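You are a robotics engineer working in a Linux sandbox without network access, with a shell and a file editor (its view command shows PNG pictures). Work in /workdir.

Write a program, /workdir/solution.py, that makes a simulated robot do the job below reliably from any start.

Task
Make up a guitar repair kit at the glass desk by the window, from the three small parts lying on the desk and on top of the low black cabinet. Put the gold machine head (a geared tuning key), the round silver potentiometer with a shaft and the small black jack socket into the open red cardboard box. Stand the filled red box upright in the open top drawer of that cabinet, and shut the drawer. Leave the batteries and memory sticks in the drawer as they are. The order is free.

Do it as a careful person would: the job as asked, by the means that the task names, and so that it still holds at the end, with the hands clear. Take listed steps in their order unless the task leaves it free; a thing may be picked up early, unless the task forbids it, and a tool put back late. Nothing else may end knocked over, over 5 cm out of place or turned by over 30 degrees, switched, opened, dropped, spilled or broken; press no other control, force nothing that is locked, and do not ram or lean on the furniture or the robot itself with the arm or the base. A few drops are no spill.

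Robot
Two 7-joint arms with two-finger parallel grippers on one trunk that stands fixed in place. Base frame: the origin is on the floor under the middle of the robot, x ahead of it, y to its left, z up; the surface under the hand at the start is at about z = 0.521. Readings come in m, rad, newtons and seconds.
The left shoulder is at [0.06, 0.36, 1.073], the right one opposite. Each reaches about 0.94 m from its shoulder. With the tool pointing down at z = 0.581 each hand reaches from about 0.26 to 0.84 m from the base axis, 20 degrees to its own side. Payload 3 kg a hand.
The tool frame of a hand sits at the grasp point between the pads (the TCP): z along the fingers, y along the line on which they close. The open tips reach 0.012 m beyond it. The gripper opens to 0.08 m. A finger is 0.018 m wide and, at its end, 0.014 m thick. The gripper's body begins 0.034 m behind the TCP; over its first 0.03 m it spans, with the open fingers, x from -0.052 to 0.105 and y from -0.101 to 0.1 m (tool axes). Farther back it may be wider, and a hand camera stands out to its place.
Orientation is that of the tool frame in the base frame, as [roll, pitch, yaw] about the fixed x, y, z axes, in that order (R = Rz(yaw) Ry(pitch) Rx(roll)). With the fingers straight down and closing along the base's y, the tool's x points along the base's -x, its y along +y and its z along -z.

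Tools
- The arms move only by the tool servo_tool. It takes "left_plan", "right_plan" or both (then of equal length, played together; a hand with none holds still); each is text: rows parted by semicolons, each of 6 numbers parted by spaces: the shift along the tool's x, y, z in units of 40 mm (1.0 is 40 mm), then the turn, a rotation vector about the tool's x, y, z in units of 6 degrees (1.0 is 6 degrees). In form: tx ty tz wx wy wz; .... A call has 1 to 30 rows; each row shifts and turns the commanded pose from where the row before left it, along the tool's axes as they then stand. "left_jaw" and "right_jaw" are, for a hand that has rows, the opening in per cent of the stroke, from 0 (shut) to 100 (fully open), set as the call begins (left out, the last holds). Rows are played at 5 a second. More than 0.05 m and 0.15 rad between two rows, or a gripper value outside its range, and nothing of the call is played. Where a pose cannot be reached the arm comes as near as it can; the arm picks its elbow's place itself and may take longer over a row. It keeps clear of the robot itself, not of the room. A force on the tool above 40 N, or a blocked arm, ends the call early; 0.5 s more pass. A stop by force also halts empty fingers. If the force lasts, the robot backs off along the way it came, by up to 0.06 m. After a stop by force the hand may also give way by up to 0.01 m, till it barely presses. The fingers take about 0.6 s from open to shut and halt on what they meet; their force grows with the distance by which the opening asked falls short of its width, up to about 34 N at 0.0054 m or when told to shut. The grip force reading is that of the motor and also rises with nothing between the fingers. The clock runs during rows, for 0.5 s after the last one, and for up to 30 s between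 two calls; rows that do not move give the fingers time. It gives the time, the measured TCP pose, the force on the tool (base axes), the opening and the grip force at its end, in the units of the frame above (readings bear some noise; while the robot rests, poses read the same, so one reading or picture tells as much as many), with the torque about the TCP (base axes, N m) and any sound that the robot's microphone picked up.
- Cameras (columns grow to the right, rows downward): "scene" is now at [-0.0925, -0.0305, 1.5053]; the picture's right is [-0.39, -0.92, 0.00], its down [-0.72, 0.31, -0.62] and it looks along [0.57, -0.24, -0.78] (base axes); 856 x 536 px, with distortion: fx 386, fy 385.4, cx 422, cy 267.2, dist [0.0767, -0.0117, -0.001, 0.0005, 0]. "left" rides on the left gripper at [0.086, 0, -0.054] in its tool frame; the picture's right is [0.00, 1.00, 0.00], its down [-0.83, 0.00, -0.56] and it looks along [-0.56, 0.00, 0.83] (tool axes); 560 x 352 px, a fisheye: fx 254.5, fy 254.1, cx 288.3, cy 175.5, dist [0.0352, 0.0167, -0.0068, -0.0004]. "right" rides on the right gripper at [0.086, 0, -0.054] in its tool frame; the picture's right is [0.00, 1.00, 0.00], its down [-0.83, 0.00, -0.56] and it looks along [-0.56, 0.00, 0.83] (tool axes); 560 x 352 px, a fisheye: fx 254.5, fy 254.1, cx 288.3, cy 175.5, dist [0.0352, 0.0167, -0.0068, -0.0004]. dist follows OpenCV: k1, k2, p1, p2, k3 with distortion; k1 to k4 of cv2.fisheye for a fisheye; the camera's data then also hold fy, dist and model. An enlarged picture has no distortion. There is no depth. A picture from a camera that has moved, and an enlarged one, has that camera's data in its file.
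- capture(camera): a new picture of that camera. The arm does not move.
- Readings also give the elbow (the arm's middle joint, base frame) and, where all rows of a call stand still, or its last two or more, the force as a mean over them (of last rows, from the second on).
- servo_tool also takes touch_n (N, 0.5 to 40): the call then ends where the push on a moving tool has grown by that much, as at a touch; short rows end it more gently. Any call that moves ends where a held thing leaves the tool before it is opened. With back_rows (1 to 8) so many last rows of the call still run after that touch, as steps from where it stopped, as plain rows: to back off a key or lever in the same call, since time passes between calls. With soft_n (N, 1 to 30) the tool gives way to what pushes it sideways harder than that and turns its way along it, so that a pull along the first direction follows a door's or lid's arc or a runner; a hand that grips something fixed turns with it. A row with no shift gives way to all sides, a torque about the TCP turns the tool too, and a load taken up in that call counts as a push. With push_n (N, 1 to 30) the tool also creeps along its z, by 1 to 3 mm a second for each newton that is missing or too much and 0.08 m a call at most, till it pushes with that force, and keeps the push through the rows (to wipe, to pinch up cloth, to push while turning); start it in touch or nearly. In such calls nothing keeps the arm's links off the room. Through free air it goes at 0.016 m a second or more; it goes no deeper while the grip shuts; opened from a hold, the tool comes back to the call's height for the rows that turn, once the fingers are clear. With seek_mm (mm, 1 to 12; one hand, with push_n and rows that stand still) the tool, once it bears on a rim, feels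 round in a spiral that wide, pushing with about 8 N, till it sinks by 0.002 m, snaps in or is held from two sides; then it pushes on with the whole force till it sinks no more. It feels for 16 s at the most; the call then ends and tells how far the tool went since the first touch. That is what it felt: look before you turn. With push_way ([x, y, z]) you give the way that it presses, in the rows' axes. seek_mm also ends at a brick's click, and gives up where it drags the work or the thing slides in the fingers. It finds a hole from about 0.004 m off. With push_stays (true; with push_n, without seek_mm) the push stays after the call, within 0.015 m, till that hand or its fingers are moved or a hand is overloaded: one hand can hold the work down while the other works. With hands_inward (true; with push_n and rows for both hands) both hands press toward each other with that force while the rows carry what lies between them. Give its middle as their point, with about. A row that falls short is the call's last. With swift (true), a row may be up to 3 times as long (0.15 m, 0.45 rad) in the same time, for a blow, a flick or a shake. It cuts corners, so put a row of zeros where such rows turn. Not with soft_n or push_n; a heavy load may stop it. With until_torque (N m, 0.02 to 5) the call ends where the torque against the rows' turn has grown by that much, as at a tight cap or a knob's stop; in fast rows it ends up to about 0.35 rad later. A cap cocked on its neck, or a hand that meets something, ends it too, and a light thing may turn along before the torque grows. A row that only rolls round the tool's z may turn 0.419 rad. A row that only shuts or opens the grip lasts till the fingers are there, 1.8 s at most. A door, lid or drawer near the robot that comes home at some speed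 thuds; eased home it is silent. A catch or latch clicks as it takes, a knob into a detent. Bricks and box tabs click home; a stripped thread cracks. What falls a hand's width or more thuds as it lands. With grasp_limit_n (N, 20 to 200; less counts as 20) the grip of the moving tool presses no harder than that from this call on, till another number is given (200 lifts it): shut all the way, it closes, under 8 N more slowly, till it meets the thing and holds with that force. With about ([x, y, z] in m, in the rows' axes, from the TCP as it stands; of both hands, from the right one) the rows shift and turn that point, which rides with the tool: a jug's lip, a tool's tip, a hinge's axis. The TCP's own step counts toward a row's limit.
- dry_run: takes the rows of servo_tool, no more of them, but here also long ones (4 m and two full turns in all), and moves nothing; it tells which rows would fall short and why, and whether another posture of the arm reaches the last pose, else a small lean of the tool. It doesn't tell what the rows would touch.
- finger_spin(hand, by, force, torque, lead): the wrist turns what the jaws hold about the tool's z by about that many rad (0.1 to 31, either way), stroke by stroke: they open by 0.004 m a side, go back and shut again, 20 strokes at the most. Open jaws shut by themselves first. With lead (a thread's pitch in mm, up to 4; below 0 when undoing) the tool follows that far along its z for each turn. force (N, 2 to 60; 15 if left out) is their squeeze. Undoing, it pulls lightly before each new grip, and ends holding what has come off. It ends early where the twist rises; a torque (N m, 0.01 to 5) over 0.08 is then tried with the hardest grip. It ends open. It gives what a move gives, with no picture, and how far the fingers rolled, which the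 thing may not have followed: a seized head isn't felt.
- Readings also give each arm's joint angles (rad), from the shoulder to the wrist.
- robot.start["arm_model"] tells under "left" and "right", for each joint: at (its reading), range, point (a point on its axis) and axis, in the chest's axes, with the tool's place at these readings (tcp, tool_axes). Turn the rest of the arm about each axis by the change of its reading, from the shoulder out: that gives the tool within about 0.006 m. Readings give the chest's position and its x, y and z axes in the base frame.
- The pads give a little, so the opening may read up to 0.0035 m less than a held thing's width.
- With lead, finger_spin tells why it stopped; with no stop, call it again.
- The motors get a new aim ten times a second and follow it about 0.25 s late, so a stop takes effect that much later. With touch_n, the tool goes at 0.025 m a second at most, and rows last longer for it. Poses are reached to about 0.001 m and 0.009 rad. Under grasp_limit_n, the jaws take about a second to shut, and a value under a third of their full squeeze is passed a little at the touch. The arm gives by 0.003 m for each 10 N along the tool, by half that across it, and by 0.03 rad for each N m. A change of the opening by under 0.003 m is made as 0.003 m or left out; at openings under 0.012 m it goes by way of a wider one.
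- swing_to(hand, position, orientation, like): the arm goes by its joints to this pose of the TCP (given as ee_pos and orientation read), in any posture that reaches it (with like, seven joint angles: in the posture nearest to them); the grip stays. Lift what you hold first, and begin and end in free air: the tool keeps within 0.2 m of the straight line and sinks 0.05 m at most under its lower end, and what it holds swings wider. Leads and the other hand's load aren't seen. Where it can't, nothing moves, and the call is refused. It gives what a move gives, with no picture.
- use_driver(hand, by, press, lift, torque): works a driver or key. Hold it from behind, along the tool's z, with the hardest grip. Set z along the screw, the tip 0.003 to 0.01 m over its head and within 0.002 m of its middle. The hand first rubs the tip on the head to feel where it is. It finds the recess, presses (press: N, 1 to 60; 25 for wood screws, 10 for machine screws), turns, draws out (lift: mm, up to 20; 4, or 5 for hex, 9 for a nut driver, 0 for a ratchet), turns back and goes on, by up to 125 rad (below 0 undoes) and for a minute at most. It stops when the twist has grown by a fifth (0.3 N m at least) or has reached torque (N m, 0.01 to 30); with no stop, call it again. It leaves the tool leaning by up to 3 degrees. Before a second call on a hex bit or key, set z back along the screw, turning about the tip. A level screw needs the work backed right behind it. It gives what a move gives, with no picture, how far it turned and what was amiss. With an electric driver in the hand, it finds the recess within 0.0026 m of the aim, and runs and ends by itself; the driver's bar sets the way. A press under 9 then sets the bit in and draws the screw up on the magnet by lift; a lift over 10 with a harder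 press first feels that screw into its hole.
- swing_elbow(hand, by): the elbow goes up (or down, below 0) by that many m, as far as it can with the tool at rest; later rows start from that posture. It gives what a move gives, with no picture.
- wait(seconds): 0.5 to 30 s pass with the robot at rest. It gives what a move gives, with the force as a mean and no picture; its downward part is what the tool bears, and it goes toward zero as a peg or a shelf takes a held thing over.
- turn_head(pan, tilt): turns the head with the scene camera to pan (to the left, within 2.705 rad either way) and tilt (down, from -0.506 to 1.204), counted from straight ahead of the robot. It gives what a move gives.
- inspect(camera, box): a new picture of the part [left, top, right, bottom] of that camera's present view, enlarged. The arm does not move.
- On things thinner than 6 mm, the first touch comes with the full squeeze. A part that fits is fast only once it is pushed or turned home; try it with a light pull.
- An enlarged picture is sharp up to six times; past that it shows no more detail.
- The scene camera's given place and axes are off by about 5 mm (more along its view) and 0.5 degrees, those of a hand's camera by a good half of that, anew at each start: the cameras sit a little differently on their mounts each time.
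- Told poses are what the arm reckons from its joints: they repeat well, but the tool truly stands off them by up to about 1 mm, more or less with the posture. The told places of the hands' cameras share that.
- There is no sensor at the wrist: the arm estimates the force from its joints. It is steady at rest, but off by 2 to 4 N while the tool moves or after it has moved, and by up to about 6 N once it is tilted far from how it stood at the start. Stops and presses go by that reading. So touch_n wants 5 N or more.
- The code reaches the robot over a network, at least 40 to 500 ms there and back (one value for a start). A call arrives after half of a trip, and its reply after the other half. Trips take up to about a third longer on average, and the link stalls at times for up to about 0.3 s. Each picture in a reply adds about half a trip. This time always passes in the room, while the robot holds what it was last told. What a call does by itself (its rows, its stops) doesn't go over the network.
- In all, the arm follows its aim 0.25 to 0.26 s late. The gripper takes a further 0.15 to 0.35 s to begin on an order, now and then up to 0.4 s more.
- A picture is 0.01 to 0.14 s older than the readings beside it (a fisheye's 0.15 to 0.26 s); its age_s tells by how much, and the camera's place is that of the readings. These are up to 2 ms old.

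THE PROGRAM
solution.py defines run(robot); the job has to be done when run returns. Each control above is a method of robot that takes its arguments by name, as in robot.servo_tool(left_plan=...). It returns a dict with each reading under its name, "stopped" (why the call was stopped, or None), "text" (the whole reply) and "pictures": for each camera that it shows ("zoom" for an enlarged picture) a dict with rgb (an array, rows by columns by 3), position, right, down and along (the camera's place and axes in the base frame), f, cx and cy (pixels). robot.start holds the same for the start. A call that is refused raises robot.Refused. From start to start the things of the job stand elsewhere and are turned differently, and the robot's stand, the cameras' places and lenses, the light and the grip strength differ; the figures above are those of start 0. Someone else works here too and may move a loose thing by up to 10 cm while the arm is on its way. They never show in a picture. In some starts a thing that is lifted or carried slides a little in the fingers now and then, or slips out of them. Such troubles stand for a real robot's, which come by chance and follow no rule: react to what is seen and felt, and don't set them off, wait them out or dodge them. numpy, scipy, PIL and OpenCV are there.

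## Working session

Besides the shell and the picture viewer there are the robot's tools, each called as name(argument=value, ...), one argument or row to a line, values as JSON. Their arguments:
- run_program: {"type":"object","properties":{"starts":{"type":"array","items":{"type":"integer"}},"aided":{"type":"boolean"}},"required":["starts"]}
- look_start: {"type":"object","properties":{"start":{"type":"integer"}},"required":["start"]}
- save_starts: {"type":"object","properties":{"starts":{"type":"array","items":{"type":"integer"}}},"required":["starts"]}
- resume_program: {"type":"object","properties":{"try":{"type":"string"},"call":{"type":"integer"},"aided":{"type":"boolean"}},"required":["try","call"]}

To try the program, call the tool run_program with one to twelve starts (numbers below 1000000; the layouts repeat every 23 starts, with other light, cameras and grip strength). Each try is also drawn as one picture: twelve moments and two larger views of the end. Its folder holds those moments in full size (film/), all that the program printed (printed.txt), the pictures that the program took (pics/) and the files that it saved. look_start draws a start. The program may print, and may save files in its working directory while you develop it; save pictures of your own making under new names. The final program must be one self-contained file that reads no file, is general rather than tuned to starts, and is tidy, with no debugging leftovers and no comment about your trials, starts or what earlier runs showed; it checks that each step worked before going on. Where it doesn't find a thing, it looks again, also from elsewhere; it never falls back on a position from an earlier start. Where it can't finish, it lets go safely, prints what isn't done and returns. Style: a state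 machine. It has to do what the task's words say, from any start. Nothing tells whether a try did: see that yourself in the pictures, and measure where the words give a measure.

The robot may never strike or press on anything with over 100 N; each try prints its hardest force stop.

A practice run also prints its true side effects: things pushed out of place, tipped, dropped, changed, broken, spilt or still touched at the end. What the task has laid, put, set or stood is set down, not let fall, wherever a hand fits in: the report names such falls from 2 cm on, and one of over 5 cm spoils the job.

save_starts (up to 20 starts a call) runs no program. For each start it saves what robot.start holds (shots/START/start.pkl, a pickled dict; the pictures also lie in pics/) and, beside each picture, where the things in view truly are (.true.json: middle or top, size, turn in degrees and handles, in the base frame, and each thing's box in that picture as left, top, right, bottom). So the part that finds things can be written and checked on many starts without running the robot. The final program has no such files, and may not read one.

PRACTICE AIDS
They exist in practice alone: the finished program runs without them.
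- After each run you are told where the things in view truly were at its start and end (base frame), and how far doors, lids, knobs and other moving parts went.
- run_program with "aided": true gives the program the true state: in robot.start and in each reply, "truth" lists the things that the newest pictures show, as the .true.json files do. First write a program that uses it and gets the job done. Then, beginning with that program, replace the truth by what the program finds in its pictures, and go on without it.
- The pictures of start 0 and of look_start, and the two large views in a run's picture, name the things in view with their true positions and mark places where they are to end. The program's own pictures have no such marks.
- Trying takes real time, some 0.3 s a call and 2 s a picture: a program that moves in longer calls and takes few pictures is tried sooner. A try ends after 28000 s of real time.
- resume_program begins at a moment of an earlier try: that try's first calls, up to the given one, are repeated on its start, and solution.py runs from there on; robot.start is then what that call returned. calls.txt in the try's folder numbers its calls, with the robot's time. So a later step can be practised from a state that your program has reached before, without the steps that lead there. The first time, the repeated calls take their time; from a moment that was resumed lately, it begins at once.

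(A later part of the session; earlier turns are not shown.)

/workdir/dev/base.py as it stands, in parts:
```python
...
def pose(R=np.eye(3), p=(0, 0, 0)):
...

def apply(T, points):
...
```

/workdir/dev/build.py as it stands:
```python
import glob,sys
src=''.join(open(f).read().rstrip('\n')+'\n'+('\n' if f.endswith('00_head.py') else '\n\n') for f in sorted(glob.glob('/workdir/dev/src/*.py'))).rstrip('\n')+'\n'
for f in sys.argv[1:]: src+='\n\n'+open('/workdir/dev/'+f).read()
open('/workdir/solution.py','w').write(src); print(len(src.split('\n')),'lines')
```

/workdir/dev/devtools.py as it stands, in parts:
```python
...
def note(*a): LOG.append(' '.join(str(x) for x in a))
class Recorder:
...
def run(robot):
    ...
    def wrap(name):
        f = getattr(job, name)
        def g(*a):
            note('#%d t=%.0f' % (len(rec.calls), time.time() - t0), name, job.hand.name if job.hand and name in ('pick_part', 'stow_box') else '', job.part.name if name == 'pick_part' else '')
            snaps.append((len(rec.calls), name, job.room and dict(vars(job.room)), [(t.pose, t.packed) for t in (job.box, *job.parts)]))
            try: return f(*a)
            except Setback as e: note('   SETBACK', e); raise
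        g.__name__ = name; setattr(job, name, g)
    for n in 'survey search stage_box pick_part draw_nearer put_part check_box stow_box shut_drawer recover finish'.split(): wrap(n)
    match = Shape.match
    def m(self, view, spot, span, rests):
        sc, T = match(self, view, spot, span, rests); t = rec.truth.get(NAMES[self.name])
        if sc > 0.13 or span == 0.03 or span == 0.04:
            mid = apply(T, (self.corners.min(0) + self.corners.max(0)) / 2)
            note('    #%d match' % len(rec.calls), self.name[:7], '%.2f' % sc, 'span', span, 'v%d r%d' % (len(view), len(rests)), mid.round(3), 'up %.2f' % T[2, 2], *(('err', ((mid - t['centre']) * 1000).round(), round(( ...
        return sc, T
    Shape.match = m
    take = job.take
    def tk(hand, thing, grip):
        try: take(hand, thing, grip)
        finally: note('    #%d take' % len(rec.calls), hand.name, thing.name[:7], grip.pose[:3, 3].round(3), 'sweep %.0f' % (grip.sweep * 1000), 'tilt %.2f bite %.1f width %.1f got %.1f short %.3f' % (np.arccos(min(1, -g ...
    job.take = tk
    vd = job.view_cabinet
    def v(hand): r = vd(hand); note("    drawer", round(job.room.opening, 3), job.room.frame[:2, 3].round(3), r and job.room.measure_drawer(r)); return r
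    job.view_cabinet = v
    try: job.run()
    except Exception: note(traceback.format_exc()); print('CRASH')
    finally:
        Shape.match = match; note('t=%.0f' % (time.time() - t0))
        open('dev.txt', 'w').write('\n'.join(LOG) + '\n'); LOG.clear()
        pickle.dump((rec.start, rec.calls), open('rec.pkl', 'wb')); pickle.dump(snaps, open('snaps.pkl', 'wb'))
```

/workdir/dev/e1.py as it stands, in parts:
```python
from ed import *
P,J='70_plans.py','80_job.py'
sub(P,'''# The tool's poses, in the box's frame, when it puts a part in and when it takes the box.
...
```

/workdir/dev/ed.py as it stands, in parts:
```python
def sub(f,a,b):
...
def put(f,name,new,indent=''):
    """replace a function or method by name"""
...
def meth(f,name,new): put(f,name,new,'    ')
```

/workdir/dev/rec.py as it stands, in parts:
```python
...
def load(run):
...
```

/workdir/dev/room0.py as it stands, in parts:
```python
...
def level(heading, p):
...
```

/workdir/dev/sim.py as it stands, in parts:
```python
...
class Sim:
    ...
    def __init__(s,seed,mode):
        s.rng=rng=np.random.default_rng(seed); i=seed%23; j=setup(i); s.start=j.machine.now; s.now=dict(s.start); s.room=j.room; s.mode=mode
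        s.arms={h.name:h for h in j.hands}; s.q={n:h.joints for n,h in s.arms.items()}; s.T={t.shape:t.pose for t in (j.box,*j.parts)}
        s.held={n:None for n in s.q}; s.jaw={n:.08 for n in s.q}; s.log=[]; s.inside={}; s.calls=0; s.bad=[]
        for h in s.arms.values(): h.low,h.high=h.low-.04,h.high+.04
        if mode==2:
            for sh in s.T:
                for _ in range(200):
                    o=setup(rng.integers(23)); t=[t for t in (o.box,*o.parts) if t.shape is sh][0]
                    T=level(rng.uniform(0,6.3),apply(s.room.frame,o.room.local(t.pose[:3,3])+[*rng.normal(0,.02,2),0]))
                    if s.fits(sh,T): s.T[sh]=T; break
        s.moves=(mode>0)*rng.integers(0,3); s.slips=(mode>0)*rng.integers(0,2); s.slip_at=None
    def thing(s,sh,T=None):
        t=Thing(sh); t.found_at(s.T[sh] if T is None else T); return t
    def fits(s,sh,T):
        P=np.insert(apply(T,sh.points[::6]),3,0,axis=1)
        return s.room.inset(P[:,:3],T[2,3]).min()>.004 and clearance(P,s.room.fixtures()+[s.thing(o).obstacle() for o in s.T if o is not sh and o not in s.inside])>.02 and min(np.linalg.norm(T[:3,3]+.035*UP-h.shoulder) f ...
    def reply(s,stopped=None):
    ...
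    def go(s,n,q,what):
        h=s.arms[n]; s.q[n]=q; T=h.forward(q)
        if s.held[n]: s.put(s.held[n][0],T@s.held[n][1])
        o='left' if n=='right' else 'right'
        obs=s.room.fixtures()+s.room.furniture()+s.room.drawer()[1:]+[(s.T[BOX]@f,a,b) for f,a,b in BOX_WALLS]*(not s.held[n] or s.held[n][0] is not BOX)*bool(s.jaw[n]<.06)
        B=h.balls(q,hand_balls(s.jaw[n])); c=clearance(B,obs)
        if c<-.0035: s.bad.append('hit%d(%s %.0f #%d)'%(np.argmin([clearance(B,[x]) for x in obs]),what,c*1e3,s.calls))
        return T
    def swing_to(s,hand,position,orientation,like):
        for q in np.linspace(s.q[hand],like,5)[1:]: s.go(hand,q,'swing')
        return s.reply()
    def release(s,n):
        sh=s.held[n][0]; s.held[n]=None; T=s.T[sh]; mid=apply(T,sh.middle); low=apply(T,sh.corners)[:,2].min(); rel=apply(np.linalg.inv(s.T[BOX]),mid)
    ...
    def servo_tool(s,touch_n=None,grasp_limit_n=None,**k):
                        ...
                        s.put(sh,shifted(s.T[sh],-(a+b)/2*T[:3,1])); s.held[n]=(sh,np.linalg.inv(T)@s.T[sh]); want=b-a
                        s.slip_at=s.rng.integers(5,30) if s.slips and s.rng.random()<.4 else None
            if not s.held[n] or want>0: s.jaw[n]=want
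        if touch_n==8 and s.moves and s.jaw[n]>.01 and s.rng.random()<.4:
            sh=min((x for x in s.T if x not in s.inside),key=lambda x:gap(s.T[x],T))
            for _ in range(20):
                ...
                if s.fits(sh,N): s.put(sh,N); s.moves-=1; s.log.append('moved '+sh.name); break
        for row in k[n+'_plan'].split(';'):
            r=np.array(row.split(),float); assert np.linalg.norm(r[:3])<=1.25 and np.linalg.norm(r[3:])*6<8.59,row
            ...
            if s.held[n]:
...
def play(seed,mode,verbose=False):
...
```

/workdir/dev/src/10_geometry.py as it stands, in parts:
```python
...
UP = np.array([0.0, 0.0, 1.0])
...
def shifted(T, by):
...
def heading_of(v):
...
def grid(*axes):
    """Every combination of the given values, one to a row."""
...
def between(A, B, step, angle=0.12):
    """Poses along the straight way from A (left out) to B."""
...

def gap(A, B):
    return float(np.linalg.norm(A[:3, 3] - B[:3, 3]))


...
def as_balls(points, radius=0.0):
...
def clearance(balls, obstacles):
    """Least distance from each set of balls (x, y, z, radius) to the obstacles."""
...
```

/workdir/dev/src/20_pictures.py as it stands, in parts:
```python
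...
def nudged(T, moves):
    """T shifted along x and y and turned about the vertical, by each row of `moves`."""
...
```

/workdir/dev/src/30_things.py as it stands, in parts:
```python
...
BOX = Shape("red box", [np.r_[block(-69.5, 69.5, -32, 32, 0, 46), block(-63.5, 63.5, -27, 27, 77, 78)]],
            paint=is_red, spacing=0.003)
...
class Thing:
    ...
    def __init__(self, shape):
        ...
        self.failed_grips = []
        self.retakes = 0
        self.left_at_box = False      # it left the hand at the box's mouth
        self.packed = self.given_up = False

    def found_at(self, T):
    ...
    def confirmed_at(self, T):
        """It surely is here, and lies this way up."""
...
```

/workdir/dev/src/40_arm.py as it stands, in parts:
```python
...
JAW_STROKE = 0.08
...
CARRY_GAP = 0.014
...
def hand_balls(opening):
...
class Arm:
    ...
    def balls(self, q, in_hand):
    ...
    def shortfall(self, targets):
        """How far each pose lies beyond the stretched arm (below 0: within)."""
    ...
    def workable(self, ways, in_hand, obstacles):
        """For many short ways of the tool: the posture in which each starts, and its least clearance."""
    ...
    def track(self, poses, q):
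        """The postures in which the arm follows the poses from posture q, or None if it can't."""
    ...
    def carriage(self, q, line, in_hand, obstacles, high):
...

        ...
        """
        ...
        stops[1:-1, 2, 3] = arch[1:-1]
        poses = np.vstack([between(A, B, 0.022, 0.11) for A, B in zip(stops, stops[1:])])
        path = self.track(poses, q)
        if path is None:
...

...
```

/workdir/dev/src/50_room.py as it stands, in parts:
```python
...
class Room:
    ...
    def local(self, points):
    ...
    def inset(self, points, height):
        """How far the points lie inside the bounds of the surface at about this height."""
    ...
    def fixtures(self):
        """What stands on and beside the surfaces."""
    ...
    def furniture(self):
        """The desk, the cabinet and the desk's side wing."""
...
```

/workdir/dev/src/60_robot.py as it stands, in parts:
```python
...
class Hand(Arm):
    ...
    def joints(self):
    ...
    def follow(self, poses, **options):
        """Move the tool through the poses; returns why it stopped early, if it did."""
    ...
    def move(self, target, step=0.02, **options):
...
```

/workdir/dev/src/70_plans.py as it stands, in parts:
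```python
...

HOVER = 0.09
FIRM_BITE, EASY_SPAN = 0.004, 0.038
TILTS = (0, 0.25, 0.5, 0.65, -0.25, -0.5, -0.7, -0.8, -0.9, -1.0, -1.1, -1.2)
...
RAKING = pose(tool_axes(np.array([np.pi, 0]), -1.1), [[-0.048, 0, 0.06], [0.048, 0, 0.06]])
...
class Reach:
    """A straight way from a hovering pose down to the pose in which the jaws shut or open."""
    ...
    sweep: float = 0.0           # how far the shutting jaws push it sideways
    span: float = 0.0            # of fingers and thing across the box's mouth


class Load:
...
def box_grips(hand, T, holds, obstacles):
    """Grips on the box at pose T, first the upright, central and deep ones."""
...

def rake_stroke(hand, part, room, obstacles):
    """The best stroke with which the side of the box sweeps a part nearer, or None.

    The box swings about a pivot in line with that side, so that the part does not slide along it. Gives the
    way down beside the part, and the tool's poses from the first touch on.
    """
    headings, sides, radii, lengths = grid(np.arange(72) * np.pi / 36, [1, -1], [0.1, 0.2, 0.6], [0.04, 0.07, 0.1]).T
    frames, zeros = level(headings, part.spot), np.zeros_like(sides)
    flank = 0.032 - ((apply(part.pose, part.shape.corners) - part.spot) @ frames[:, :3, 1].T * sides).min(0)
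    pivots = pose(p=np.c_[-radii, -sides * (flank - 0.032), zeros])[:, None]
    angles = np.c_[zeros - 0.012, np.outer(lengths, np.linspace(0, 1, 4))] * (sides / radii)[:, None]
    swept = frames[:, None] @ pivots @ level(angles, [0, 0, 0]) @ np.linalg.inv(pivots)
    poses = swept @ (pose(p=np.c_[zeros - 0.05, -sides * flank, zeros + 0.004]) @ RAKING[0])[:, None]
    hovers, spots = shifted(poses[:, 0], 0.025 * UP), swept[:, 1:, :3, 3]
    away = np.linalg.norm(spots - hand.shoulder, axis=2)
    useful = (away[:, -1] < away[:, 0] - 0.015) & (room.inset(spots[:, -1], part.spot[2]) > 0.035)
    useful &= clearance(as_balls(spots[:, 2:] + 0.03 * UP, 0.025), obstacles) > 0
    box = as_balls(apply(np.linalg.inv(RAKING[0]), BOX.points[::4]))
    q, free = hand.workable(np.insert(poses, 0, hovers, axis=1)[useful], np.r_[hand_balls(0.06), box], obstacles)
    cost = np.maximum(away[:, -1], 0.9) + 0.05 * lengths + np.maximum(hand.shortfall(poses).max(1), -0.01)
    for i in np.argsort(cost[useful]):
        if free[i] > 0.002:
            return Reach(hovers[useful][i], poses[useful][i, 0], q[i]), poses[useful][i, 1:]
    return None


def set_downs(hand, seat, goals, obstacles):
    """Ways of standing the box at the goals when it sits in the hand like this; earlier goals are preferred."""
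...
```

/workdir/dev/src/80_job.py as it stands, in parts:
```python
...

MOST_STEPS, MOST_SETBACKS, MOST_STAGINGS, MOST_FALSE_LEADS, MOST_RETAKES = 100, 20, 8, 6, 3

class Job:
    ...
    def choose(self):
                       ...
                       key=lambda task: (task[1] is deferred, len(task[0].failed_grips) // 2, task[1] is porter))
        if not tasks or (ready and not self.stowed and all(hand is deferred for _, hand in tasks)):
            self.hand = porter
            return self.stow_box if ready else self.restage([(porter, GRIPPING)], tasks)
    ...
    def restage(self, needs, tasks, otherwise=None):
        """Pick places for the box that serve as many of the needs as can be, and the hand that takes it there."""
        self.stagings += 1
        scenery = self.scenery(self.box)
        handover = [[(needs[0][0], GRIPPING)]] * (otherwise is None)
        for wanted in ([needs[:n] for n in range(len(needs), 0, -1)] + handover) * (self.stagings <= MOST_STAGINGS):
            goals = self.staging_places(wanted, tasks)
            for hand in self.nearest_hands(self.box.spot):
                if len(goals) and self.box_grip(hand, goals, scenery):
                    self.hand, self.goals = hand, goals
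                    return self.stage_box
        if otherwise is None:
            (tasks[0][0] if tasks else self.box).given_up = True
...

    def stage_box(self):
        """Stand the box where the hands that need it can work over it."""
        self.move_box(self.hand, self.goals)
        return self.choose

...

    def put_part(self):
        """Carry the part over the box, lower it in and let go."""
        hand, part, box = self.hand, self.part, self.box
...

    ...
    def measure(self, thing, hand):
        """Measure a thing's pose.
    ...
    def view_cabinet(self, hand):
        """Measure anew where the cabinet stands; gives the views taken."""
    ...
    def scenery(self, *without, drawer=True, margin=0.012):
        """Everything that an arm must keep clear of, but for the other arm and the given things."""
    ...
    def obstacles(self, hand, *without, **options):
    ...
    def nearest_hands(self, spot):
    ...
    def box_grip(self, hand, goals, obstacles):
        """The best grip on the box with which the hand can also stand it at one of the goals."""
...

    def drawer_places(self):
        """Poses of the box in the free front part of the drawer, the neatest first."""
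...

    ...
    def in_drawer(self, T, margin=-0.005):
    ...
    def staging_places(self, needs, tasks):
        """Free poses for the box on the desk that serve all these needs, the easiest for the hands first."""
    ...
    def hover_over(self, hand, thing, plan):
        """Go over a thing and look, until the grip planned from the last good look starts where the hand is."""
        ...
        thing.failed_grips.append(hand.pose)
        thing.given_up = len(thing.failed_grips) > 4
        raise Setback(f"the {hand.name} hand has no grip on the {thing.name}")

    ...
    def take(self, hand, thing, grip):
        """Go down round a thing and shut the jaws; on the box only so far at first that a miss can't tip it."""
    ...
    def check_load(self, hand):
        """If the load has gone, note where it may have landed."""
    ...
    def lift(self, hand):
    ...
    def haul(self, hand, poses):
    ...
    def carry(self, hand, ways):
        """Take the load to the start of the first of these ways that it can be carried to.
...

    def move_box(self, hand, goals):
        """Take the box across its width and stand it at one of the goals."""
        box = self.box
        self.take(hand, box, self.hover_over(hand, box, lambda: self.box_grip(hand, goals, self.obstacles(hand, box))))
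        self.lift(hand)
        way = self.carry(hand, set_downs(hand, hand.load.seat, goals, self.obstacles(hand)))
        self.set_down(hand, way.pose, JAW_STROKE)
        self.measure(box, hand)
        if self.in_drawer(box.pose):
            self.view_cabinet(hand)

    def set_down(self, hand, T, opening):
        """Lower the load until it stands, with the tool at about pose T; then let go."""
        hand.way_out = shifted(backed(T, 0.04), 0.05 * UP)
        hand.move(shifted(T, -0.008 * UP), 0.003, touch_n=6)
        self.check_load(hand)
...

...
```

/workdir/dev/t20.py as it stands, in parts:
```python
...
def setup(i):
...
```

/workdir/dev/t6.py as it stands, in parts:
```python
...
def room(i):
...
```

```bash
cd /workdir/dev; export OMP_NUM_THREADS=1 OPENBLAS_NUM_THREADS=1; cat > e2.py <<'E'
from ed import *
P,J='70_plans.py','80_job.py'
put(P,'rake_stroke','''
def rake_stroke(hand, part, room, obstacles):
    """The best stroke with which the side of the box sweeps a part nearer, or None.

    The box swings about a pivot in line with that side, so that the part does not slide along it. Gives the
    way down beside the part, and the tool's poses from the first touch on.
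    """
    headings, sides, radii, lengths = grid(np.arange(72) * np.pi / 36, [1, -1], [0.1, 0.2, 0.6], [0.04, 0.07, 0.1]).T
    frames, zeros = level(headings, part.spot), np.zeros_like(sides)
    flanks = sides * ((apply(part.pose, part.shape.corners) - part.spot) @ frames[:, :3, 1].T * sides).min(0)
    pivots = frames @ pose(p=np.c_[-radii, flanks, zeros])
    touching = frames @ pose(p=np.c_[zeros - 0.05, flanks - 0.032 * sides, zeros + 0.004]) @ RAKING[0]
    swings = np.stack([pivots @ level(sides * arc / radii, [0, 0, 0]) @ np.linalg.inv(pivots)
                       for arc in (-0.012, *np.linspace(0, lengths, 4))], 1)
    poses, spots = swings @ touching[:, None], apply(swings[:, 1:], part.spot[None])[:, :, 0]
    hovers, away = shifted(poses[:, 0], 0.025 * UP), np.linalg.norm(spots - hand.shoulder, axis=2)
    useful = (away[:, -1] < away[:, 0] - 0.015) & (room.inset(spots[:, -1], part.spot[2]) > 0.035)
    useful &= clearance(as_balls(spots[:, 2:] + 0.03 * UP, 0.025), obstacles) > 0
    box = as_balls(apply(np.linalg.inv(RAKING[0]), BOX.points[::4]))
    q, free = hand.workable(np.insert(poses, 0, hovers, axis=1)[useful], np.r_[hand_balls(0.06), box], obstacles)
    cost = np.maximum(away[:, -1], 0.9) + 0.05 * lengths + np.maximum(hand.shortfall(poses).max(1), -0.01)
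    for i in np.argsort(cost[useful]):
        if free[i] > 0.002:
            return Reach(hovers[useful][i], poses[useful][i, 0], q[i]), poses[useful][i, 1:]
    return None
''')
E
python e2.py; python t42.py
```

```text
146 [0.00873925 0.00873925]
0.985 0.4 r 0.977 -> 0.911 [0.908 0.465 0.758] [30, 40, 49, 59] [-0.037 -0.034 -0.029 -0.021] 1.0s False
1.007 0.402 r 0.997 -> 0.938 [0.937 0.474 0.758] [25, 35, 44, 54] [-0.027 -0.026 -0.022 -0.016] 0.8s False
1.02 0.42 r 1.011 -> 0.953 [0.95  0.492 0.758] [25, 35, 44, 54] [-0.016 -0.015 -0.012 -0.006] 0.9s False
1.03 0.42 r 1.020 -> 0.980 [0.976 0.506 0.758] [25, 28, 31, 35] [-0.006 -0.017 -0.027 -0.039] 0.8s False
1.04 0.42 r 1.030 -> 0.997 [0.999 0.478 0.758] [20, 27, 33, 40] [-0.005 -0.005 -0.005 -0.003] 0.8s False
1.05 0.42 r 1.039 None
1.0 0.3 r 0.992 None
```

```bash
cd /workdir/dev; export OMP_NUM_THREADS=1 OPENBLAS_NUM_THREADS=1; cat > e3.py <<'E'
from ed import *
T,P,J='30_things.py','70_plans.py','80_job.py'
sub(T,'''        self.retakes = 0
''','''        self.retakes = self.rakings = 0
        self.out_of_reach = False     # no grip was found where it lies
''')
sub(J,'''        if not tasks or (ready and not self.stowed and all(hand is deferred for _, hand in tasks)):
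''','''        for self.part, self.hand in tasks:
            if self.part.out_of_reach and self.part.rakings < MOST_RAKINGS:
                return self.rake_part
        if not tasks or (ready and not self.stowed and all(hand is deferred for _, hand in tasks)):
''')
sub(J,'MOST_STEPS, MOST_SETBACKS, MOST_STAGINGS, MOST_FALSE_LEADS, MOST_RETAKES = 100, 20, 8, 6, 3','MOST_STEPS, MOST_SETBACKS, MOST_STAGINGS, MOST_FALSE_LEADS, MOST_RETAKES, MOST_RAKINGS = 100, 20, 8, 6, 3, 5')
sub(J,'''    def put_part(self):
''','''    def rake_part(self):
        """Sweep a part that the fingers can't reach nearer with the box, and stand the box back."""
        hand, part, box = self.hand, self.part, self.box
        part.rakings += 1
        plan = rake_stroke(hand, part, self.room, self.scenery(part, box))
        if plan is None:
            part.out_of_reach = False
            return self.choose
        way, stroke = plan

        def end_grip():
            grips = box_grips(hand, box.pose, RAKING, self.obstacles(hand, box))
            return next((grip for grip in grips
                         if hand.track(between(grip.pose, way.hover, 0.02), grip.posture) is not None), None)

        if end_grip() is None:
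            return self.restage([(hand, RAKING)], [(part, hand)], otherwise=self.choose)
        self.take(hand, box, self.hover_over(hand, box, end_grip))
        self.lift(hand)
        self.carry(hand, [way])
        hand.move(shifted(way.pose, -0.01 * UP), 0.003, touch_n=6)
        stroke = np.r_[way.pose[None], stroke]
        for T in shifted(stroke, (hand.pose[2, 3] + 0.004 - way.pose[2, 3]) * UP):
            if hand.move(T, 0.004, touch_n=10):
                break
        part.confirmed_at(hand.pose @ np.linalg.inv(shifted(stroke[1], (hand.pose - way.pose)[2, 3] * UP)) @ part.pose)
        part.out_of_reach, part.failed_grips = False, part.failed_grips[:-1]
        self.haul(hand, between(hand.pose, shifted(hand.pose @ np.linalg.inv(stroke[1]) @ stroke[0], CARRY_GAP * UP), 0.005))
        self.stand_box(hand, box.pose[None])
        return self.choose

    def put_part(self):
''')
meth(J,'move_box','''
    def move_box(self, hand, goals):
        """Take the box across its width and stand it at one of the goals."""
        box = self.box
        self.take(hand, box, self.hover_over(hand, box, lambda: self.box_grip(hand, goals, self.obstacles(hand, box))))
        self.lift(hand)
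        self.stand_box(hand, goals)

    def stand_box(self, hand, goals):
        way = self.carry(hand, set_downs(hand, hand.load.seat, goals, self.obstacles(hand)))
        self.set_down(hand, way.pose, JAW_STROKE)
        self.measure(self.box, hand)
        if self.in_drawer(self.box.pose):
            self.view_cabinet(hand)
''')
sub(J,'''        thing.given_up = len(thing.failed_grips) > 4
''','''        thing.out_of_reach = np.linalg.norm(thing.spot - hand.shoulder) > 0.93
        thing.given_up = len(thing.failed_grips) > 4
''')
# harness: the held box pushes parts; mode 3 moves a part out of reach
s=open('sim.py').read()
s=s.replace('''        o='left' if n=='right' else 'right'
''','''        o='left' if n=='right' else 'right'
        if s.held[n] and s.held[n][0] is BOX:
            for sh in s.T:
                if sh is BOX or sh in s.inside: continue
                C=apply(np.linalg.inv(s.T[BOX])@s.T[sh],sh.corners); m=apply(np.linalg.inv(s.T[BOX])@s.T[sh],sh.middle); sd=np.sign(m[1]); pen=.032-(sd*C[:,1]).min()
                if abs(m[0])<.072 and C[:,2].max()>0 and C[:,2].min()<.05 and pen>0:
                    if pen>.01: s.bad.append('crush#%d'%s.calls)
                    s.T[sh]=shifted(s.T[sh],pen*sd*s.T[BOX][:3,1]*[1,1,0])
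''')
s=s.replace("def fits(s,sh,T):","def fits(s,sh,T,far=.945):").replace("(.9 if sh is BOX else .945)","(.9 if sh is BOX else far)")
s=s.replace('''        for row in k[n+'_plan']''','''        if touch_n==8 and s.mode==3 and s.far and s.jaw[n]>.01:
            sh=min((x for x in s.T if x not in s.inside),key=lambda x:gap(s.T[x],T))
            for _ in range(100*(sh is not BOX)):
                a=s.rng.uniform(0,6.3); N=nudged(s.T[sh],np.array([[*(s.rng.uniform(.06,.1)*np.array([np.cos(a),np.sin(a)])),s.rng.normal(0,.2)]]))[0]
                r=np.linalg.norm(apply(N,sh.middle)-h.shoulder)
                if r>.97 and s.fits(sh,N,2): s.put(sh,N); s.far=0; s.log.append('far %s %.3f %s'%(sh.name[:4],r,s.room.local(N[:3,3])[:2].round(2))); break
        for row in k[n+'_plan']''')
s=s.replace("s.slip_at=None\n    def thing","s.slip_at=None; s.far=1\n        if mode==3: s.moves=s.slips=0\n    def thing")
s=s.replace("draw_nearer put_part","draw_nearer rake_part put_part")
open('sim.py','w').write(s)
s=open('devtools.py').read().replace("draw_nearer put_part","draw_nearer rake_part put_part"); open('devtools.py','w').write(s)
E
python e3.py; nproc; python sim.py 3 19 42 8 5 2>&1 | cut -c1-600
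```

```text
1
19 FAIL 23s STAGE:l pick:lj pick:lj rake pick:lp draw pick:lp pick:lj rake pick:lj rake pick:lj stow:r pick:rm ['far jack 0.991 [0.19 0.53]']  ['pick_part: the left hand has no grip on the jack socket', 'Not done: the jack socket is not known to be in the box.']
42 FAIL 23s STAGE:l pick:lj pick:lj rake pick:lp draw pick:lp pick:lj rake pick:lj rake pick:lj stow:r pick:rm ['far jack 0.989 [0.18 0.52]']  ['pick_part: the left hand has no grip on the jack socket', 'Not done: the jack socket is not known to be in the box.']
8 FAIL 21s STAGE:l pick:lj pick:lj rake STAGE:r rake STAGE:l rake STAGE:l rake STAGE:l rake STAGE:l pick:lp pick:rm pick:lj pick:lj pick:lj stow:r ['far jack 0.990 [0.23 0.73]']  ['pick_part: the left hand has no grip on the jack socket', 'Not done: the jack socket is not known to be in the box.']
5 FAIL 19s pick:lj pick:lp pick:rm pick:rm rake pick:rm rake pick:rm rake pick:rm stow:r ['far mach 0.985 [ 0.28 -0.11]']  ['pick_part: the right hand has no grip on the machine head', 'Not done: the machine head is not known to be in the box.']
```

```bash
cd /workdir/dev; export OMP_NUM_THREADS=1 OPENBLAS_NUM_THREADS=1; cat > t43.py <<'E'
from t20 import *
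np.set_printoptions(precision=2,suppress=True,linewidth=200)
j=setup(8); h=j.hands[0]; p=j.parts[0]
p.found_at(j.room.frame@level(1,[.23,.73,.75]))
way,st=rake_stroke(h,p,j.room,j.scenery(p,j.box,margin=.004))
print('way',way.posture,np.degrees(heading_of(way.pose[:3,2])),way.pose[:3,3])
for xy in ((-.07,.4),(-.07,.55),(0,.5)):
  for a in range(0,180,30):
    B=j.room.frame@level(np.radians(a),[*xy,.75])
    gs=box_grips(h,B,RAKING,j.scenery(j.box))
    print(xy,a,B[:2,3],[(round(np.degrees(heading_of(g.pose[:3,2]))),g.posture,h.track(between(g.pose,way.hover,.02),g.posture) is not None) for g in gs])
print(h.low,h.high)
E
python t43.py
```

```text
way [ 0.65  1.43 -0.96  1.12 -0.35  0.05 -1.63] 21.56225322921505 [0.92 0.25 0.81]
(-0.07, 0.4) 0 [0.69 0.01] [(0, array([ 1.64,  1.13, -0.95,  2.16,  0.57, -0.39, -2.42]), True)]
(-0.07, 0.4) 30 [0.69 0.01] [(30, array([ 1.02,  0.71, -0.26,  1.77, -1.3 ,  0.94, -0.81]), True)]
(-0.07, 0.4) 60 [0.69 0.01] [(-120, array([0.05, 1.15, 0.21, 0.95, 0.81, 1.56, 0.99]), False), (60, array([ 0.97,  1.1 , -0.22,  1.05, -0.83,  1.5 , -0.98]), True)]
(-0.07, 0.4) 90 [0.69 0.01] [(-90, array([-0.01,  0.73,  0.26,  1.73,  1.25,  0.97,  0.83]), False)]
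(-0.07, 0.4) 120 [0.69 0.01] [(-60, array([-0.49,  1.03,  0.71,  1.99, -1.16, -0.46, -3.19]), False)]
(-0.07, 0.4) 150 [0.69 0.01] []
(-0.07, 0.55) 0 [0.69 0.16] []
(-0.07, 0.55) 30 [0.69 0.16] [(30, array([ 0.77,  0.49, -0.2 ,  2.11, -1.65,  0.85, -0.61]), True)]
(-0.07, 0.55) 60 [0.69 0.16] [(60, array([ 0.83,  0.74, -0.2 ,  1.68, -1.03,  1.24, -0.8 ]), True), (-120, array([-0.15,  1.11,  0.18,  1.  ,  0.73,  1.71,  0.88]), False)]
(-0.07, 0.55) 90 [0.69 0.16] [(-90, array([-0.23,  0.69,  0.21,  1.77,  1.11,  1.16,  0.78]), False), (90, array([ 0.73,  1.25, -0.18,  0.74, -0.69,  1.85, -0.91]), True)]
(-0.07, 0.55) 120 [0.69 0.16] [(-60, array([-0.11,  0.46,  0.17,  2.15,  1.78,  0.82,  0.57]), False)]
(-0.07, 0.55) 150 [0.69 0.16] []
(0, 0.5) 0 [0.76 0.11] []
(0, 0.5) 30 [0.76 0.11] [(30, array([ 0.85,  0.69, -0.32,  1.8 , -1.46,  0.78, -0.78]), True)]
(0, 0.5) 60 [0.76 0.11] [(60, array([ 0.82,  1.01, -0.24,  1.22, -0.92,  1.32, -0.99]), True)]
(0, 0.5) 90 [0.76 0.11] [(-90, array([-0.16,  0.89,  0.26,  1.45,  1.05,  1.13,  0.94]), False)]
(0, 0.5) 120 [0.76 0.11] []
(0, 0.5) 150 [0.76 0.11] []
[-2.8  -1.67 -2.8   0.16 -2.8  -0.52 -3.59] [2.8  1.67 2.8  2.98 2.8  3.06 2.02]
```

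```bash
cd /workdir/dev; export OMP_NUM_THREADS=1 OPENBLAS_NUM_THREADS=1; cat > e4.py <<'E'
from ed import *
G,A,T,P,J='10_geometry.py','40_arm.py','30_things.py','70_plans.py','80_job.py'
sub(G,'''def gap(A, B):''','''def through(stops, step, angle=0.12):
    """Poses along the straight ways from each stop to the next."""
    return np.vstack([between(A, B, step, angle) for A, B in zip(stops, stops[1:])])


def gap(A, B):''')
sub(A,"poses = np.vstack([between(A, B, 0.022, 0.11) for A, B in zip(stops, stops[1:])])","poses = through(stops, 0.022, 0.11)")
sub(P,'''    span: float = 0.0            # of fingers and thing across the box's mouth
''','''    span: float = 0.0            # of fingers and thing across the box's mouth
    onward: np.ndarray = None    # of a rake: its poses from the first touch on
''')
put(P,'rake_stroke','''
def rake_stroke(hand, part, room, obstacles):
    """The way down beside a part and the stroke with which the box's side best sweeps it nearer; or None.

    The box swings about a pivot in line with that side, so that the part does not slide along it.
    """
    headings, sides, radii, lengths = grid(np.arange(72) * np.pi / 36, [1, -1], [0.1, 0.2, 0.6], [0.03, 0.06, 0.1]).T
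    frames, zeros = level(headings, part.spot), np.zeros_like(sides)
    flanks = sides * ((apply(part.pose, part.shape.corners) - part.spot) @ frames[:, :3, 1].T * sides).min(0)
    pivots = frames @ pose(p=np.c_[-radii, flanks, zeros])
    touching = frames @ pose(p=np.c_[zeros - 0.05, flanks - 0.032 * sides, zeros + RAKE_GAP]) @ RAKING[0]
    swings = np.stack([pivots @ level(sides * arc / radii, [0, 0, 0]) @ np.linalg.inv(pivots)
                       for arc in (-0.012, *np.linspace(0, lengths, 4))], 1)
    poses, spots = swings @ touching[:, None], apply(swings[:, 1:], part.spot[None])[:, :, 0]
    ways, away = np.insert(poses, 0, shifted(poses[:, 0], 0.025 * UP), 1), np.linalg.norm(spots - hand.shoulder, axis=2)
    useful = (away[:, -1] < away[:, 0] - 0.01) & (room.inset(spots[:, -1], part.spot[2]) > 0.035)
    useful &= clearance(as_balls(spots[:, 2:] + 0.025 * UP, 0.02), obstacles) > 0
    box = as_balls(apply(np.linalg.inv(RAKING[0]), BOX.points[::4]))
    q, free = hand.workable(ways[useful], np.r_[hand_balls(0.06), box], obstacles)
    if not (free > 0.002).any():
        return None
    cost = np.maximum(away[:, -1], 0.9) + 0.05 * lengths + np.maximum(hand.shortfall(poses).max(1), -0.01)
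    best = np.where(free > 0.002, cost[useful], np.inf).argmin()
    hover, start, *onward = ways[useful][best]
    return Reach(hover, start, q[best], onward=np.array(onward))


def rake_grip(hand, T, stroke, obstacles):
    """A grip on one end of the box at pose T, from which the arm can go on to the stroke; or None."""
    return next((grip for grip in box_grips(hand, T, RAKING, obstacles)
                 if hand.track(between(grip.pose, stroke.hover, 0.03), grip.posture) is not None), None)
''')
sub(P,"HOVER = 0.09\n","HOVER, RAKE_GAP = 0.09, 0.004\n")
sub(J,'''        for self.part, self.hand in tasks:
            if self.part.out_of_reach and self.part.rakings < MOST_RAKINGS:
                return self.rake_part
''','''        stranded = [(part, hand) for part, hand in tasks if part.out_of_reach and part.rakings < MOST_RAKINGS]
        if stranded:
            self.part, self.hand = stranded[0]
            return self.rake_part
''')
sub(J,'''        self.stagings += 1
        scenery = self.scenery(self.box)
''','''        self.stagings += 1
''')
sub(J,'''            goals = self.staging_places(wanted, tasks)
            for hand in self.nearest_hands(self.box.spot):
                if len(goals) and self.box_grip(hand, goals, scenery):
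                    self.hand, self.goals = hand, goals
                    return self.stage_box
''','''            if self.assign_staging(self.staging_places(wanted, tasks)):
                return self.stage_box
''')
meth(J,'rake_part','''
    def rake_part(self):
        """Sweep a part that the fingers can't reach nearer with the box, which may first have to be turned for it."""
        hand, part, box = self.hand, self.part, self.box
        part.rakings += 1
        scenery = self.scenery(box)
        stroke = rake_stroke(hand, part, self.room, self.scenery(part, box, margin=0.004))
        if stroke and rake_grip(hand, box.pose, stroke, scenery):
            self.take(hand, box, self.hover_over(hand, box, lambda: rake_grip(hand, box.pose, stroke, scenery)))
            self.lift(hand)
            self.sweep(hand, part, self.carry(hand, [stroke]))
            self.stand_box(hand, box.pose[None])
        elif stroke:
            places = self.staging_places([(hand, RAKING)], [(part, hand)])
            if self.assign_staging(places[[rake_grip(hand, T, stroke, scenery) is not None for T in places]]):
                return self.stage_box
        part.out_of_reach = False
        return self.choose
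''')
sub(J,'''    def drawer_places(self):''','''    def assign_staging(self, goals):
        """Choose the hand that is to take the box to one of the goals, and tell whether there is one."""
        for hand in self.nearest_hands(self.box.spot):
            if len(goals) and self.box_grip(hand, goals, self.scenery(self.box)):
                self.hand, self.goals = hand, goals
                return True
        return False

    def drawer_places(self):''')
sub(J,'''    def set_down(self, hand, T, opening):''','''    def sweep(self, hand, part, stroke):
        """Feel for the surface with the box, make the stroke just above it, and draw away from the part."""
        hand.move(shifted(stroke.pose, -0.01 * UP), 0.003, touch_n=6)
        self.check_load(hand)
        stops = shifted(np.r_[stroke.pose[None], stroke.onward], ((hand.pose - stroke.pose)[2, 3] + RAKE_GAP) * UP)
        hand.follow(through([hand.pose, *stops], 0.004), touch_n=10)
        since_touch = hand.pose @ np.linalg.inv(stops[1])
        part.confirmed_at(shifted(part.pose, (apply(since_touch, part.spot) - part.spot) * [1, 1, 0]))
        part.failed_grips = part.failed_grips[:-1]
        self.haul(hand, between(hand.pose, shifted(since_touch @ stops[0], CARRY_GAP * UP), 0.005))

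    def set_down(self, hand, T, opening):''')
E
python e4.py; python sim.py 3 19 42 8 31 14 11 2>&1 | cut -c1-600
```

```text
19 ok 21s STAGE:l pick:lj pick:lj rake pick:lp draw pick:lp pick:lj rake STAGE:l pick:lj rake pick:lj stow:r pick:rm ['far jack 0.991 [0.19 0.53]']  ['pick_part: the left hand has no grip on the jack socket']
42 FAIL 19s STAGE:l pick:lj pick:lj rake pick:lp draw pick:lp pick:lj rake pick:lj rake pick:lj stow:r pick:rm ['far jack 0.989 [0.18 0.52]']  ['pick_part: the left hand has no grip on the jack socket', 'Not done: the jack socket is not known to be in the box.']
8 ok 16s STAGE:l pick:lj pick:lj rake STAGE:r rake pick:lj pick:lp pick:rm stow:r ['far jack 0.990 [0.23 0.73]'] ['hit13(servo -5 #82)', 'hit13(servo -7 #82)', 'hit13(servo -9 #82)'] ['pick_part: the left hand has no grip on the jack socket']
31 ok 17s STAGE:l pick:lj pick:lj rake STAGE:r rake pick:lj draw pick:lj pick:lp stow:r pick:rm ['far jack 1.006 [0.25 0.65]']  ['pick_part: the left hand has no grip on the jack socket']
14 ok 27s STAGE:r pick:lj pick:lj rake STAGE:l rake rake STAGE:l rake pick:lj rake pick:lj draw pick:lj pick:lp pick:rm stow:r ['far jack 1.022 [0.32 0.72]']  ['pick_part: the left hand has no grip on the jack socket', 'rake_part: the left hand has no grip on the red box']
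11 ok 17s STAGE:l pick:lj pick:lj rake STAGE:l rake pick:lj pick:lp stow:r pick:rm draw pick:rm ['far jack 0.976 [0.22 0.68]']  ['pick_part: the left hand has no grip on the jack socket']
```

```bash
cd /workdir/dev; export OMP_NUM_THREADS=1 OPENBLAS_NUM_THREADS=1; cat > t44.py <<'E'
import sim as S
from sim import *
np.set_printoptions(precision=2,suppress=True,linewidth=200)
go=Sim.go; last=[None]
def g(s,n,q,what):
    T=go(s,n,q,what); h=s.arms[n]
    if abs(T[2,2])<.5 and s.held[n] and s.held[n][0] is BOX:
        B=h.balls(q,np.zeros((0,4))); c=clearance(B[:,None],s.room.furniture()+s.room.fixtures())
        if last[0]!=s.calls or c.min()<0.0: print('  #%d'%s.calls,what,q,T[:3,3],'link',c.argmin(),'%.3f'%c.min())
        last[0]=s.calls
    return T
Sim.go=g
for a in sys.argv[1:]: play(int(a),3)
E
python t44.py 8 31 11 2>&1 | cut -c1-200
```

```text
8 ok 23s STAGE:l pick:lj pick:lj rake STAGE:r rake pick:lj pick:lp pick:rm stow:r ['far jack 0.990 [0.23 0.73]'] ['hit13(servo -5 #82)', 'hit13(servo -7 #82)', 'hit13(servo -9 #82)'] ['pick_part: the 
31 ok 24s STAGE:l pick:lj pick:lj rake STAGE:r rake pick:lj draw pick:lj pick:lp stow:r pick:rm ['far jack 1.006 [0.25 0.65]']  ['pick_part: the left hand has no grip on the jack socket', '  #75 servo
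11 ok 24s STAGE:l pick:lj pick:lj rake STAGE:l rake pick:lj pick:lp stow:r pick:rm draw pick:rm ['far jack 0.976 [0.22 0.68]']  ['pick_part: the left hand has no grip on the jack socket', '  #57 servo
```

```bash
cd /workdir/dev; export OMP_NUM_THREADS=1 OPENBLAS_NUM_THREADS=1; sed -i "s/'%.3f'%c.min())/'%.3f'%c.min(),file=sys.stderr)/; s/if abs(T\[2,2\])<.5 and s.held\[n\] and s.held\[n\]\[0\] is BOX:/if 74<s.calls<86 or abs(T[2,2])<.5 and s.held[n] and s.held[n][0] is BOX:/" t44.py; python t44.py 8 2>&1 | cut -c1-160 | head -50
```

```text
  #75 servo [ 1.41  1.01 -0.78  2.14  0.67 -0.52 -2.69] [0.64 0.06 0.87] link 11 0.190
  #76 servo [ 1.4   1.02 -0.77  2.13  0.67 -0.53 -2.68] [0.65 0.06 0.87] link 11 0.186
  #77 servo [ 1.31  1.19 -0.72  1.97  0.67 -0.54 -2.63] [0.67 0.06 0.81] link 13 0.127
  #78 servo [ 1.31  1.19 -0.72  1.97  0.67 -0.54 -2.63] [0.67 0.06 0.81] link 13 0.127
  #79 servo [ 1.31  1.18 -0.72  1.98  0.67 -0.54 -2.64] [0.67 0.06 0.81] link 13 0.131
  #80 servo [ 1.3   1.14 -0.74  1.99  0.66 -0.52 -2.65] [0.68 0.06 0.83] link 13 0.140
  #81 servo [ 1.2   1.17 -0.79  1.88  0.64 -0.43 -2.65] [0.73 0.11 0.85] link 11 0.096
  #82 servo [ 0.76  1.66 -1.17  1.06  0.68  0.11 -2.34] [0.93 0.24 0.84] link 11 0.018
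  #82 servo [ 0.74  1.71 -1.19  1.01  0.67  0.11 -2.28] [0.93 0.24 0.82] link 11 -0.002
  #82 servo [ 0.73  1.71 -1.18  1.01  0.64  0.11 -2.26] [0.93 0.24 0.81] link 11 -0.005
  #82 servo [ 0.73  1.71 -1.18  1.    0.61  0.11 -2.23] [0.93 0.24 0.81] link 11 -0.007
  #82 servo [ 0.72  1.71 -1.17  1.    0.58  0.11 -2.21] [0.93 0.24 0.81] link 11 -0.009
  #82 servo [ 0.73  1.71 -1.18  1.    0.61  0.11 -2.23] [0.93 0.24 0.81] link 11 -0.007
  #84 servo [ 0.73  1.7  -1.18  1.01  0.61  0.11 -2.24] [0.93 0.24 0.81] link 11 -0.005
  #84 servo [ 0.73  1.7  -1.17  1.01  0.61  0.11 -2.24] [0.93 0.24 0.81] link 11 -0.003
  #84 servo [ 0.74  1.71 -1.2   1.02  0.6   0.14 -2.2 ] [0.93 0.25 0.81] link 11 -0.002
  #84 servo [ 0.74  1.71 -1.21  1.02  0.57  0.16 -2.15] [0.93 0.25 0.81] link 11 -0.001
  #85 servo [ 0.72  1.7  -1.3   0.9   0.32  0.7  -1.67] [0.91 0.3  0.82] link 11 0.027
  #86 servo [ 0.81  1.67 -1.27  1.05  0.33  0.57 -1.74] [0.9  0.28 0.83] link 11 0.033
  #87 servo [ 1.09  1.56 -1.19  1.42  0.36  0.26 -1.89] [0.85 0.19 0.84] link 11 0.039
  #88 servo [ 1.47  1.3  -0.97  2.06  0.28 -0.46 -2.1 ] [0.67 0.06 0.82] link 13 0.139
8 ok 23s STAGE:l pick:lj pick:lj rake STAGE:r rake pick:lj pick:lp pick:rm stow:r ['far jack 0.990 [0.23 0.73]'] ['hit13(servo -5 #82)', 'hit13(servo -7 #82)', 
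```

```bash
cd /workdir/dev; export OMP_NUM_THREADS=1 OPENBLAS_NUM_THREADS=1; cat > e5.py <<'E'
from ed import *
P='70_plans.py'
sub(P,'''    q, free = hand.workable(ways[useful], np.r_[hand_balls(0.06), box], obstacles)
    if not (free > 0.002).any():
        return None
''','''    q, free = hand.workable(ways[useful], np.r_[hand_balls(0.06), box] - [0, 0, 0, ARM_GAP - 0.002], obstacles)
    if not (free > ARM_GAP).any():
        return None
''')
sub(P,"np.where(free > 0.002, cost[useful], np.inf)","np.where(free > ARM_GAP, cost[useful], np.inf)")
sub(P,"HOVER, RAKE_GAP = 0.09, 0.004\n","HOVER = 0.09\nRAKE_GAP, ARM_GAP = 0.004, 0.025  # under the box and under the stretched arm, while raking\n")
put(P,'rake_grip','''
def rake_grip(hand, T, stroke, obstacles):
    """A grip on one end of the box at pose T, in a posture from which the arm can go on to the stroke; or None."""
    for grip in box_grips(hand, T, RAKING, obstacles):
        path = hand.track(through([stroke.hover, grip.pose, grip.hover], 0.03), stroke.posture)
        if path is not None and clearance(hand.balls(path, np.zeros((0, 4))), obstacles).min() > ARM_GAP / 2:
            return replace(grip, posture=path[-1])
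    return None
''')
E
python e5.py; cat > t45.py <<'E'
from t20 import *
np.set_printoptions(precision=2,suppress=True,linewidth=200)
for L,pi,y in ((19,1,.64),(19,1,.56),(8,0,.73),(14,0,.72),(11,0,.68),(5,2,-.02),(16,2,.05),(16,2,-.05),(8,2,.08),(11,2,.08)):
  j=setup(L); p=j.parts[pi]; h=j.nearest_hands(p.spot)[0]; z=p.spot[2]
  for o in j.parts:
    if o is not p: o.pose=None
  for r in (.975,.99,1.005,1.02):
    xs=np.arange(0,.44,.002); P=apply(j.room.frame,np.c_[xs,xs*0+y,xs*0+z+.01]); k=np.abs(np.linalg.norm(P-h.shoulder,axis=1)-r).argmin()
    p.found_at(level(1.,P[k]-.01*UP)); w=rake_stroke(h,p,j.room,j.scenery(p,j.box,margin=.004))
    if w:
        st=w.onward; e=apply(st[-1]@np.linalg.inv(st[0])@p.pose,p.shape.middle); rad=heading_of(p.spot-h.shoulder)
        pl=j.staging_places([(h,RAKING)],[(p,h)])[::2]; t=time.time(); ok=[rake_grip(h,T,w,j.scenery(j.box)) is not None for T in pl]
        print(L,h.name,'x %.2f y %.2f r %.3f -> %.3f'%(xs[k],y,r,np.linalg.norm(e-h.shoulder)),[round(np.degrees(heading_of(T[:3,2])-rad)) for T in st[[0,-1]]],w.posture,'%d/%d %.1fs'%(sum(ok),len(ok),time.time()-t))
    else: print(L,'x %.2f y %.2f'%(xs[k],y),r,None)
E
python t45.py
```

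```text
19 left x 0.17 y 0.64 r 0.975 -> 0.903 [32, 61] [ 0.44  1.3  -0.64  1.   -0.93  0.33 -1.31] 7/21 0.9s
19 left x 0.19 y 0.64 r 0.990 -> 0.924 [27, 56] [ 0.48  1.38 -0.82  1.   -0.66  0.16 -1.46] 7/21 0.8s
19 left x 0.20 y 0.64 r 1.005 -> 0.956 [27, 37] [ 0.28  1.41 -0.49  0.71 -0.92  0.39 -1.48] 7/21 0.9s
19 left x 0.22 y 0.64 r 1.020 -> 0.977 [22, 32] [ 0.26  1.45 -0.55  0.68 -0.83  0.27 -1.56] 7/21 0.9s
19 x 0.17 y 0.56 0.975 None
19 x 0.19 y 0.56 0.99 None
19 x 0.20 y 0.56 1.005 None
19 x 0.22 y 0.56 1.02 None
8 left x 0.22 y 0.73 r 0.975 -> 0.904 [31, 60] [ 0.55  1.32 -0.74  1.04 -0.84  0.26 -1.33] 7/22 0.9s
8 left x 0.24 y 0.73 r 0.990 -> 0.925 [26, 55] [ 0.6   1.42 -0.91  1.06 -0.46  0.08 -1.57] 8/22 0.9s
8 left x 0.25 y 0.73 r 1.005 -> 0.958 [26, 36] [ 0.38  1.39 -0.56  0.79 -0.88  0.32 -1.46] 7/22 1.0s
8 left x 0.27 y 0.73 r 1.020 -> 0.980 [21, 31] [ 0.36  1.45 -0.63  0.73 -0.74  0.21 -1.58] 8/22 0.9s
14 left x 0.27 y 0.72 r 0.975 -> 0.907 [30, 58] [ 0.66  1.35 -0.83  1.08 -0.71  0.19 -1.38] 6/18 0.7s
14 left x 0.28 y 0.72 r 0.990 -> 0.920 [30, 58] [ 0.54  1.34 -0.67  0.94 -0.86  0.28 -1.38] 6/17 0.7s
14 left x 0.30 y 0.72 r 1.005 -> 0.941 [25, 53] [ 0.57  1.42 -0.83  0.93 -0.56  0.12 -1.56] 8/18 0.7s
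14 left x 0.31 y 0.72 r 1.020 -> 0.982 [20, 29] [ 0.49  1.46 -0.77  0.82 -0.55  0.11 -1.65] 8/18 0.7s
11 left x 0.22 y 0.68 r 0.975 -> 0.907 [29, 58] [ 0.68  1.37 -0.88  1.11 -0.62  0.14 -1.43] 9/21 0.9s
11 left x 0.23 y 0.68 r 0.990 -> 0.922 [29, 58] [ 0.54  1.35 -0.7   0.95 -0.82  0.25 -1.39] 7/20 0.9s
11 left x 0.25 y 0.68 r 1.005 -> 0.943 [24, 53] [ 0.57  1.43 -0.85  0.94 -0.51  0.1  -1.6 ] 8/20 0.9s
11 x 0.27 y 0.68 1.02 None
5 x 0.29 y -0.02 0.975 None
5 x 0.30 y -0.02 0.99 None
5 x 0.32 y -0.02 1.005 None
5 x 0.33 y -0.02 1.02 None
16 x 0.31 y 0.05 0.975 None
16 x 0.33 y 0.05 0.99 None
16 x 0.35 y 0.05 1.005 None
16 x 0.37 y 0.05 1.02 None
16 left x 0.20 y -0.05 r 0.975 -> 0.898 [31, 59] [ 0.78  1.49 -0.96  1.12 -0.56  0.15 -1.32] 16/21 1.4s
16 left x 0.23 y -0.05 r 0.990 -> 0.915 [30, 58] [ 0.66  1.49 -0.87  1.   -0.67  0.19 -1.3 ] 17/22 1.5s
16 left x 0.25 y -0.05 r 1.005 -> 0.966 [23, 41] [ 0.69  1.61 -1.04  1.03 -0.13 -0.   -1.7 ] 15/23 1.5s
16 x 0.28 y -0.05 1.02 None
8 right x 0.20 y 0.08 r 0.975 -> 0.956 [11, 17] [-0.41  1.37  0.37  1.24 -0.73 -0.45 -3.07] 0/18 0.8s
8 right x 0.21 y 0.08 r 0.990 -> 0.971 [11, 17] [-0.46  1.45  0.52  1.15 -0.73 -0.36 -3.21] 0/18 0.7s
8 x 0.23 y 0.08 1.005 None
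8 right x 0.24 y 0.08 r 1.020 -> 0.973 [-23, -33] [ 0.56  1.56 -0.91  0.87 -0.54  0.12 -1.45] 8/18 0.8s
11 right x 0.20 y 0.08 r 0.975 -> 0.956 [11, 17] [-0.41  1.37  0.37  1.24 -0.73 -0.46 -3.07] 0/19 0.8s
11 right x 0.21 y 0.08 r 0.990 -> 0.971 [11, 17] [-0.46  1.45  0.52  1.16 -0.73 -0.36 -3.21] 0/19 0.8s
11 right x 0.23 y 0.08 r 1.005 -> 0.985 [2, 19] [-0.07  1.33  0.06  1.23 -0.1  -0.52 -3.14] 0/19 0.7s
11 right x 0.25 y 0.08 r 1.020 -> 0.975 [-23, -33] [ 0.53  1.55 -0.87  0.84 -0.6   0.14 -1.43] 8/19 0.8s
```

```bash
cd /workdir/dev; export OMP_NUM_THREADS=1 OPENBLAS_NUM_THREADS=1; cat > e6.py <<'E'
s=open('devtools.py').read()
s=s.replace("    vd = job.view_cabinet\n","""    sw = job.sweep
    def links(hand):
        return '%s links %.3f' % (hand.joints.round(2), clearance(hand.balls(hand.joints, np.zeros((0, 4))), job.room.furniture() + job.room.fixtures()))
    def sweep(hand, part, stroke):
        note('    #%d sweep planned' % len(rec.calls), stroke.posture.round(2), 'is', links(hand))
        n = len(rec.calls)
        try: sw(hand, part, stroke)
        finally:
            for name, kw, r in rec.calls[n:]:
                q = np.array(r[hand.name + '_joint angles'])
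                note('       ', name, r[hand.name + '_ee_pos'], q.round(2), 'links %.3f' % clearance(hand.balls(q, np.zeros((0, 4))), job.room.furniture() + job.room.fixtures()), r[hand.name + '_contact_force'], r[hand.name + '_grip_width'])
            note('    expected', part.spot.round(3))
    job.sweep = sweep
    vd = job.view_cabinet
""")
open('devtools.py','w').write(s)
E
python e6.py; python build.py devtools.py
```

```text
1955 lines
```

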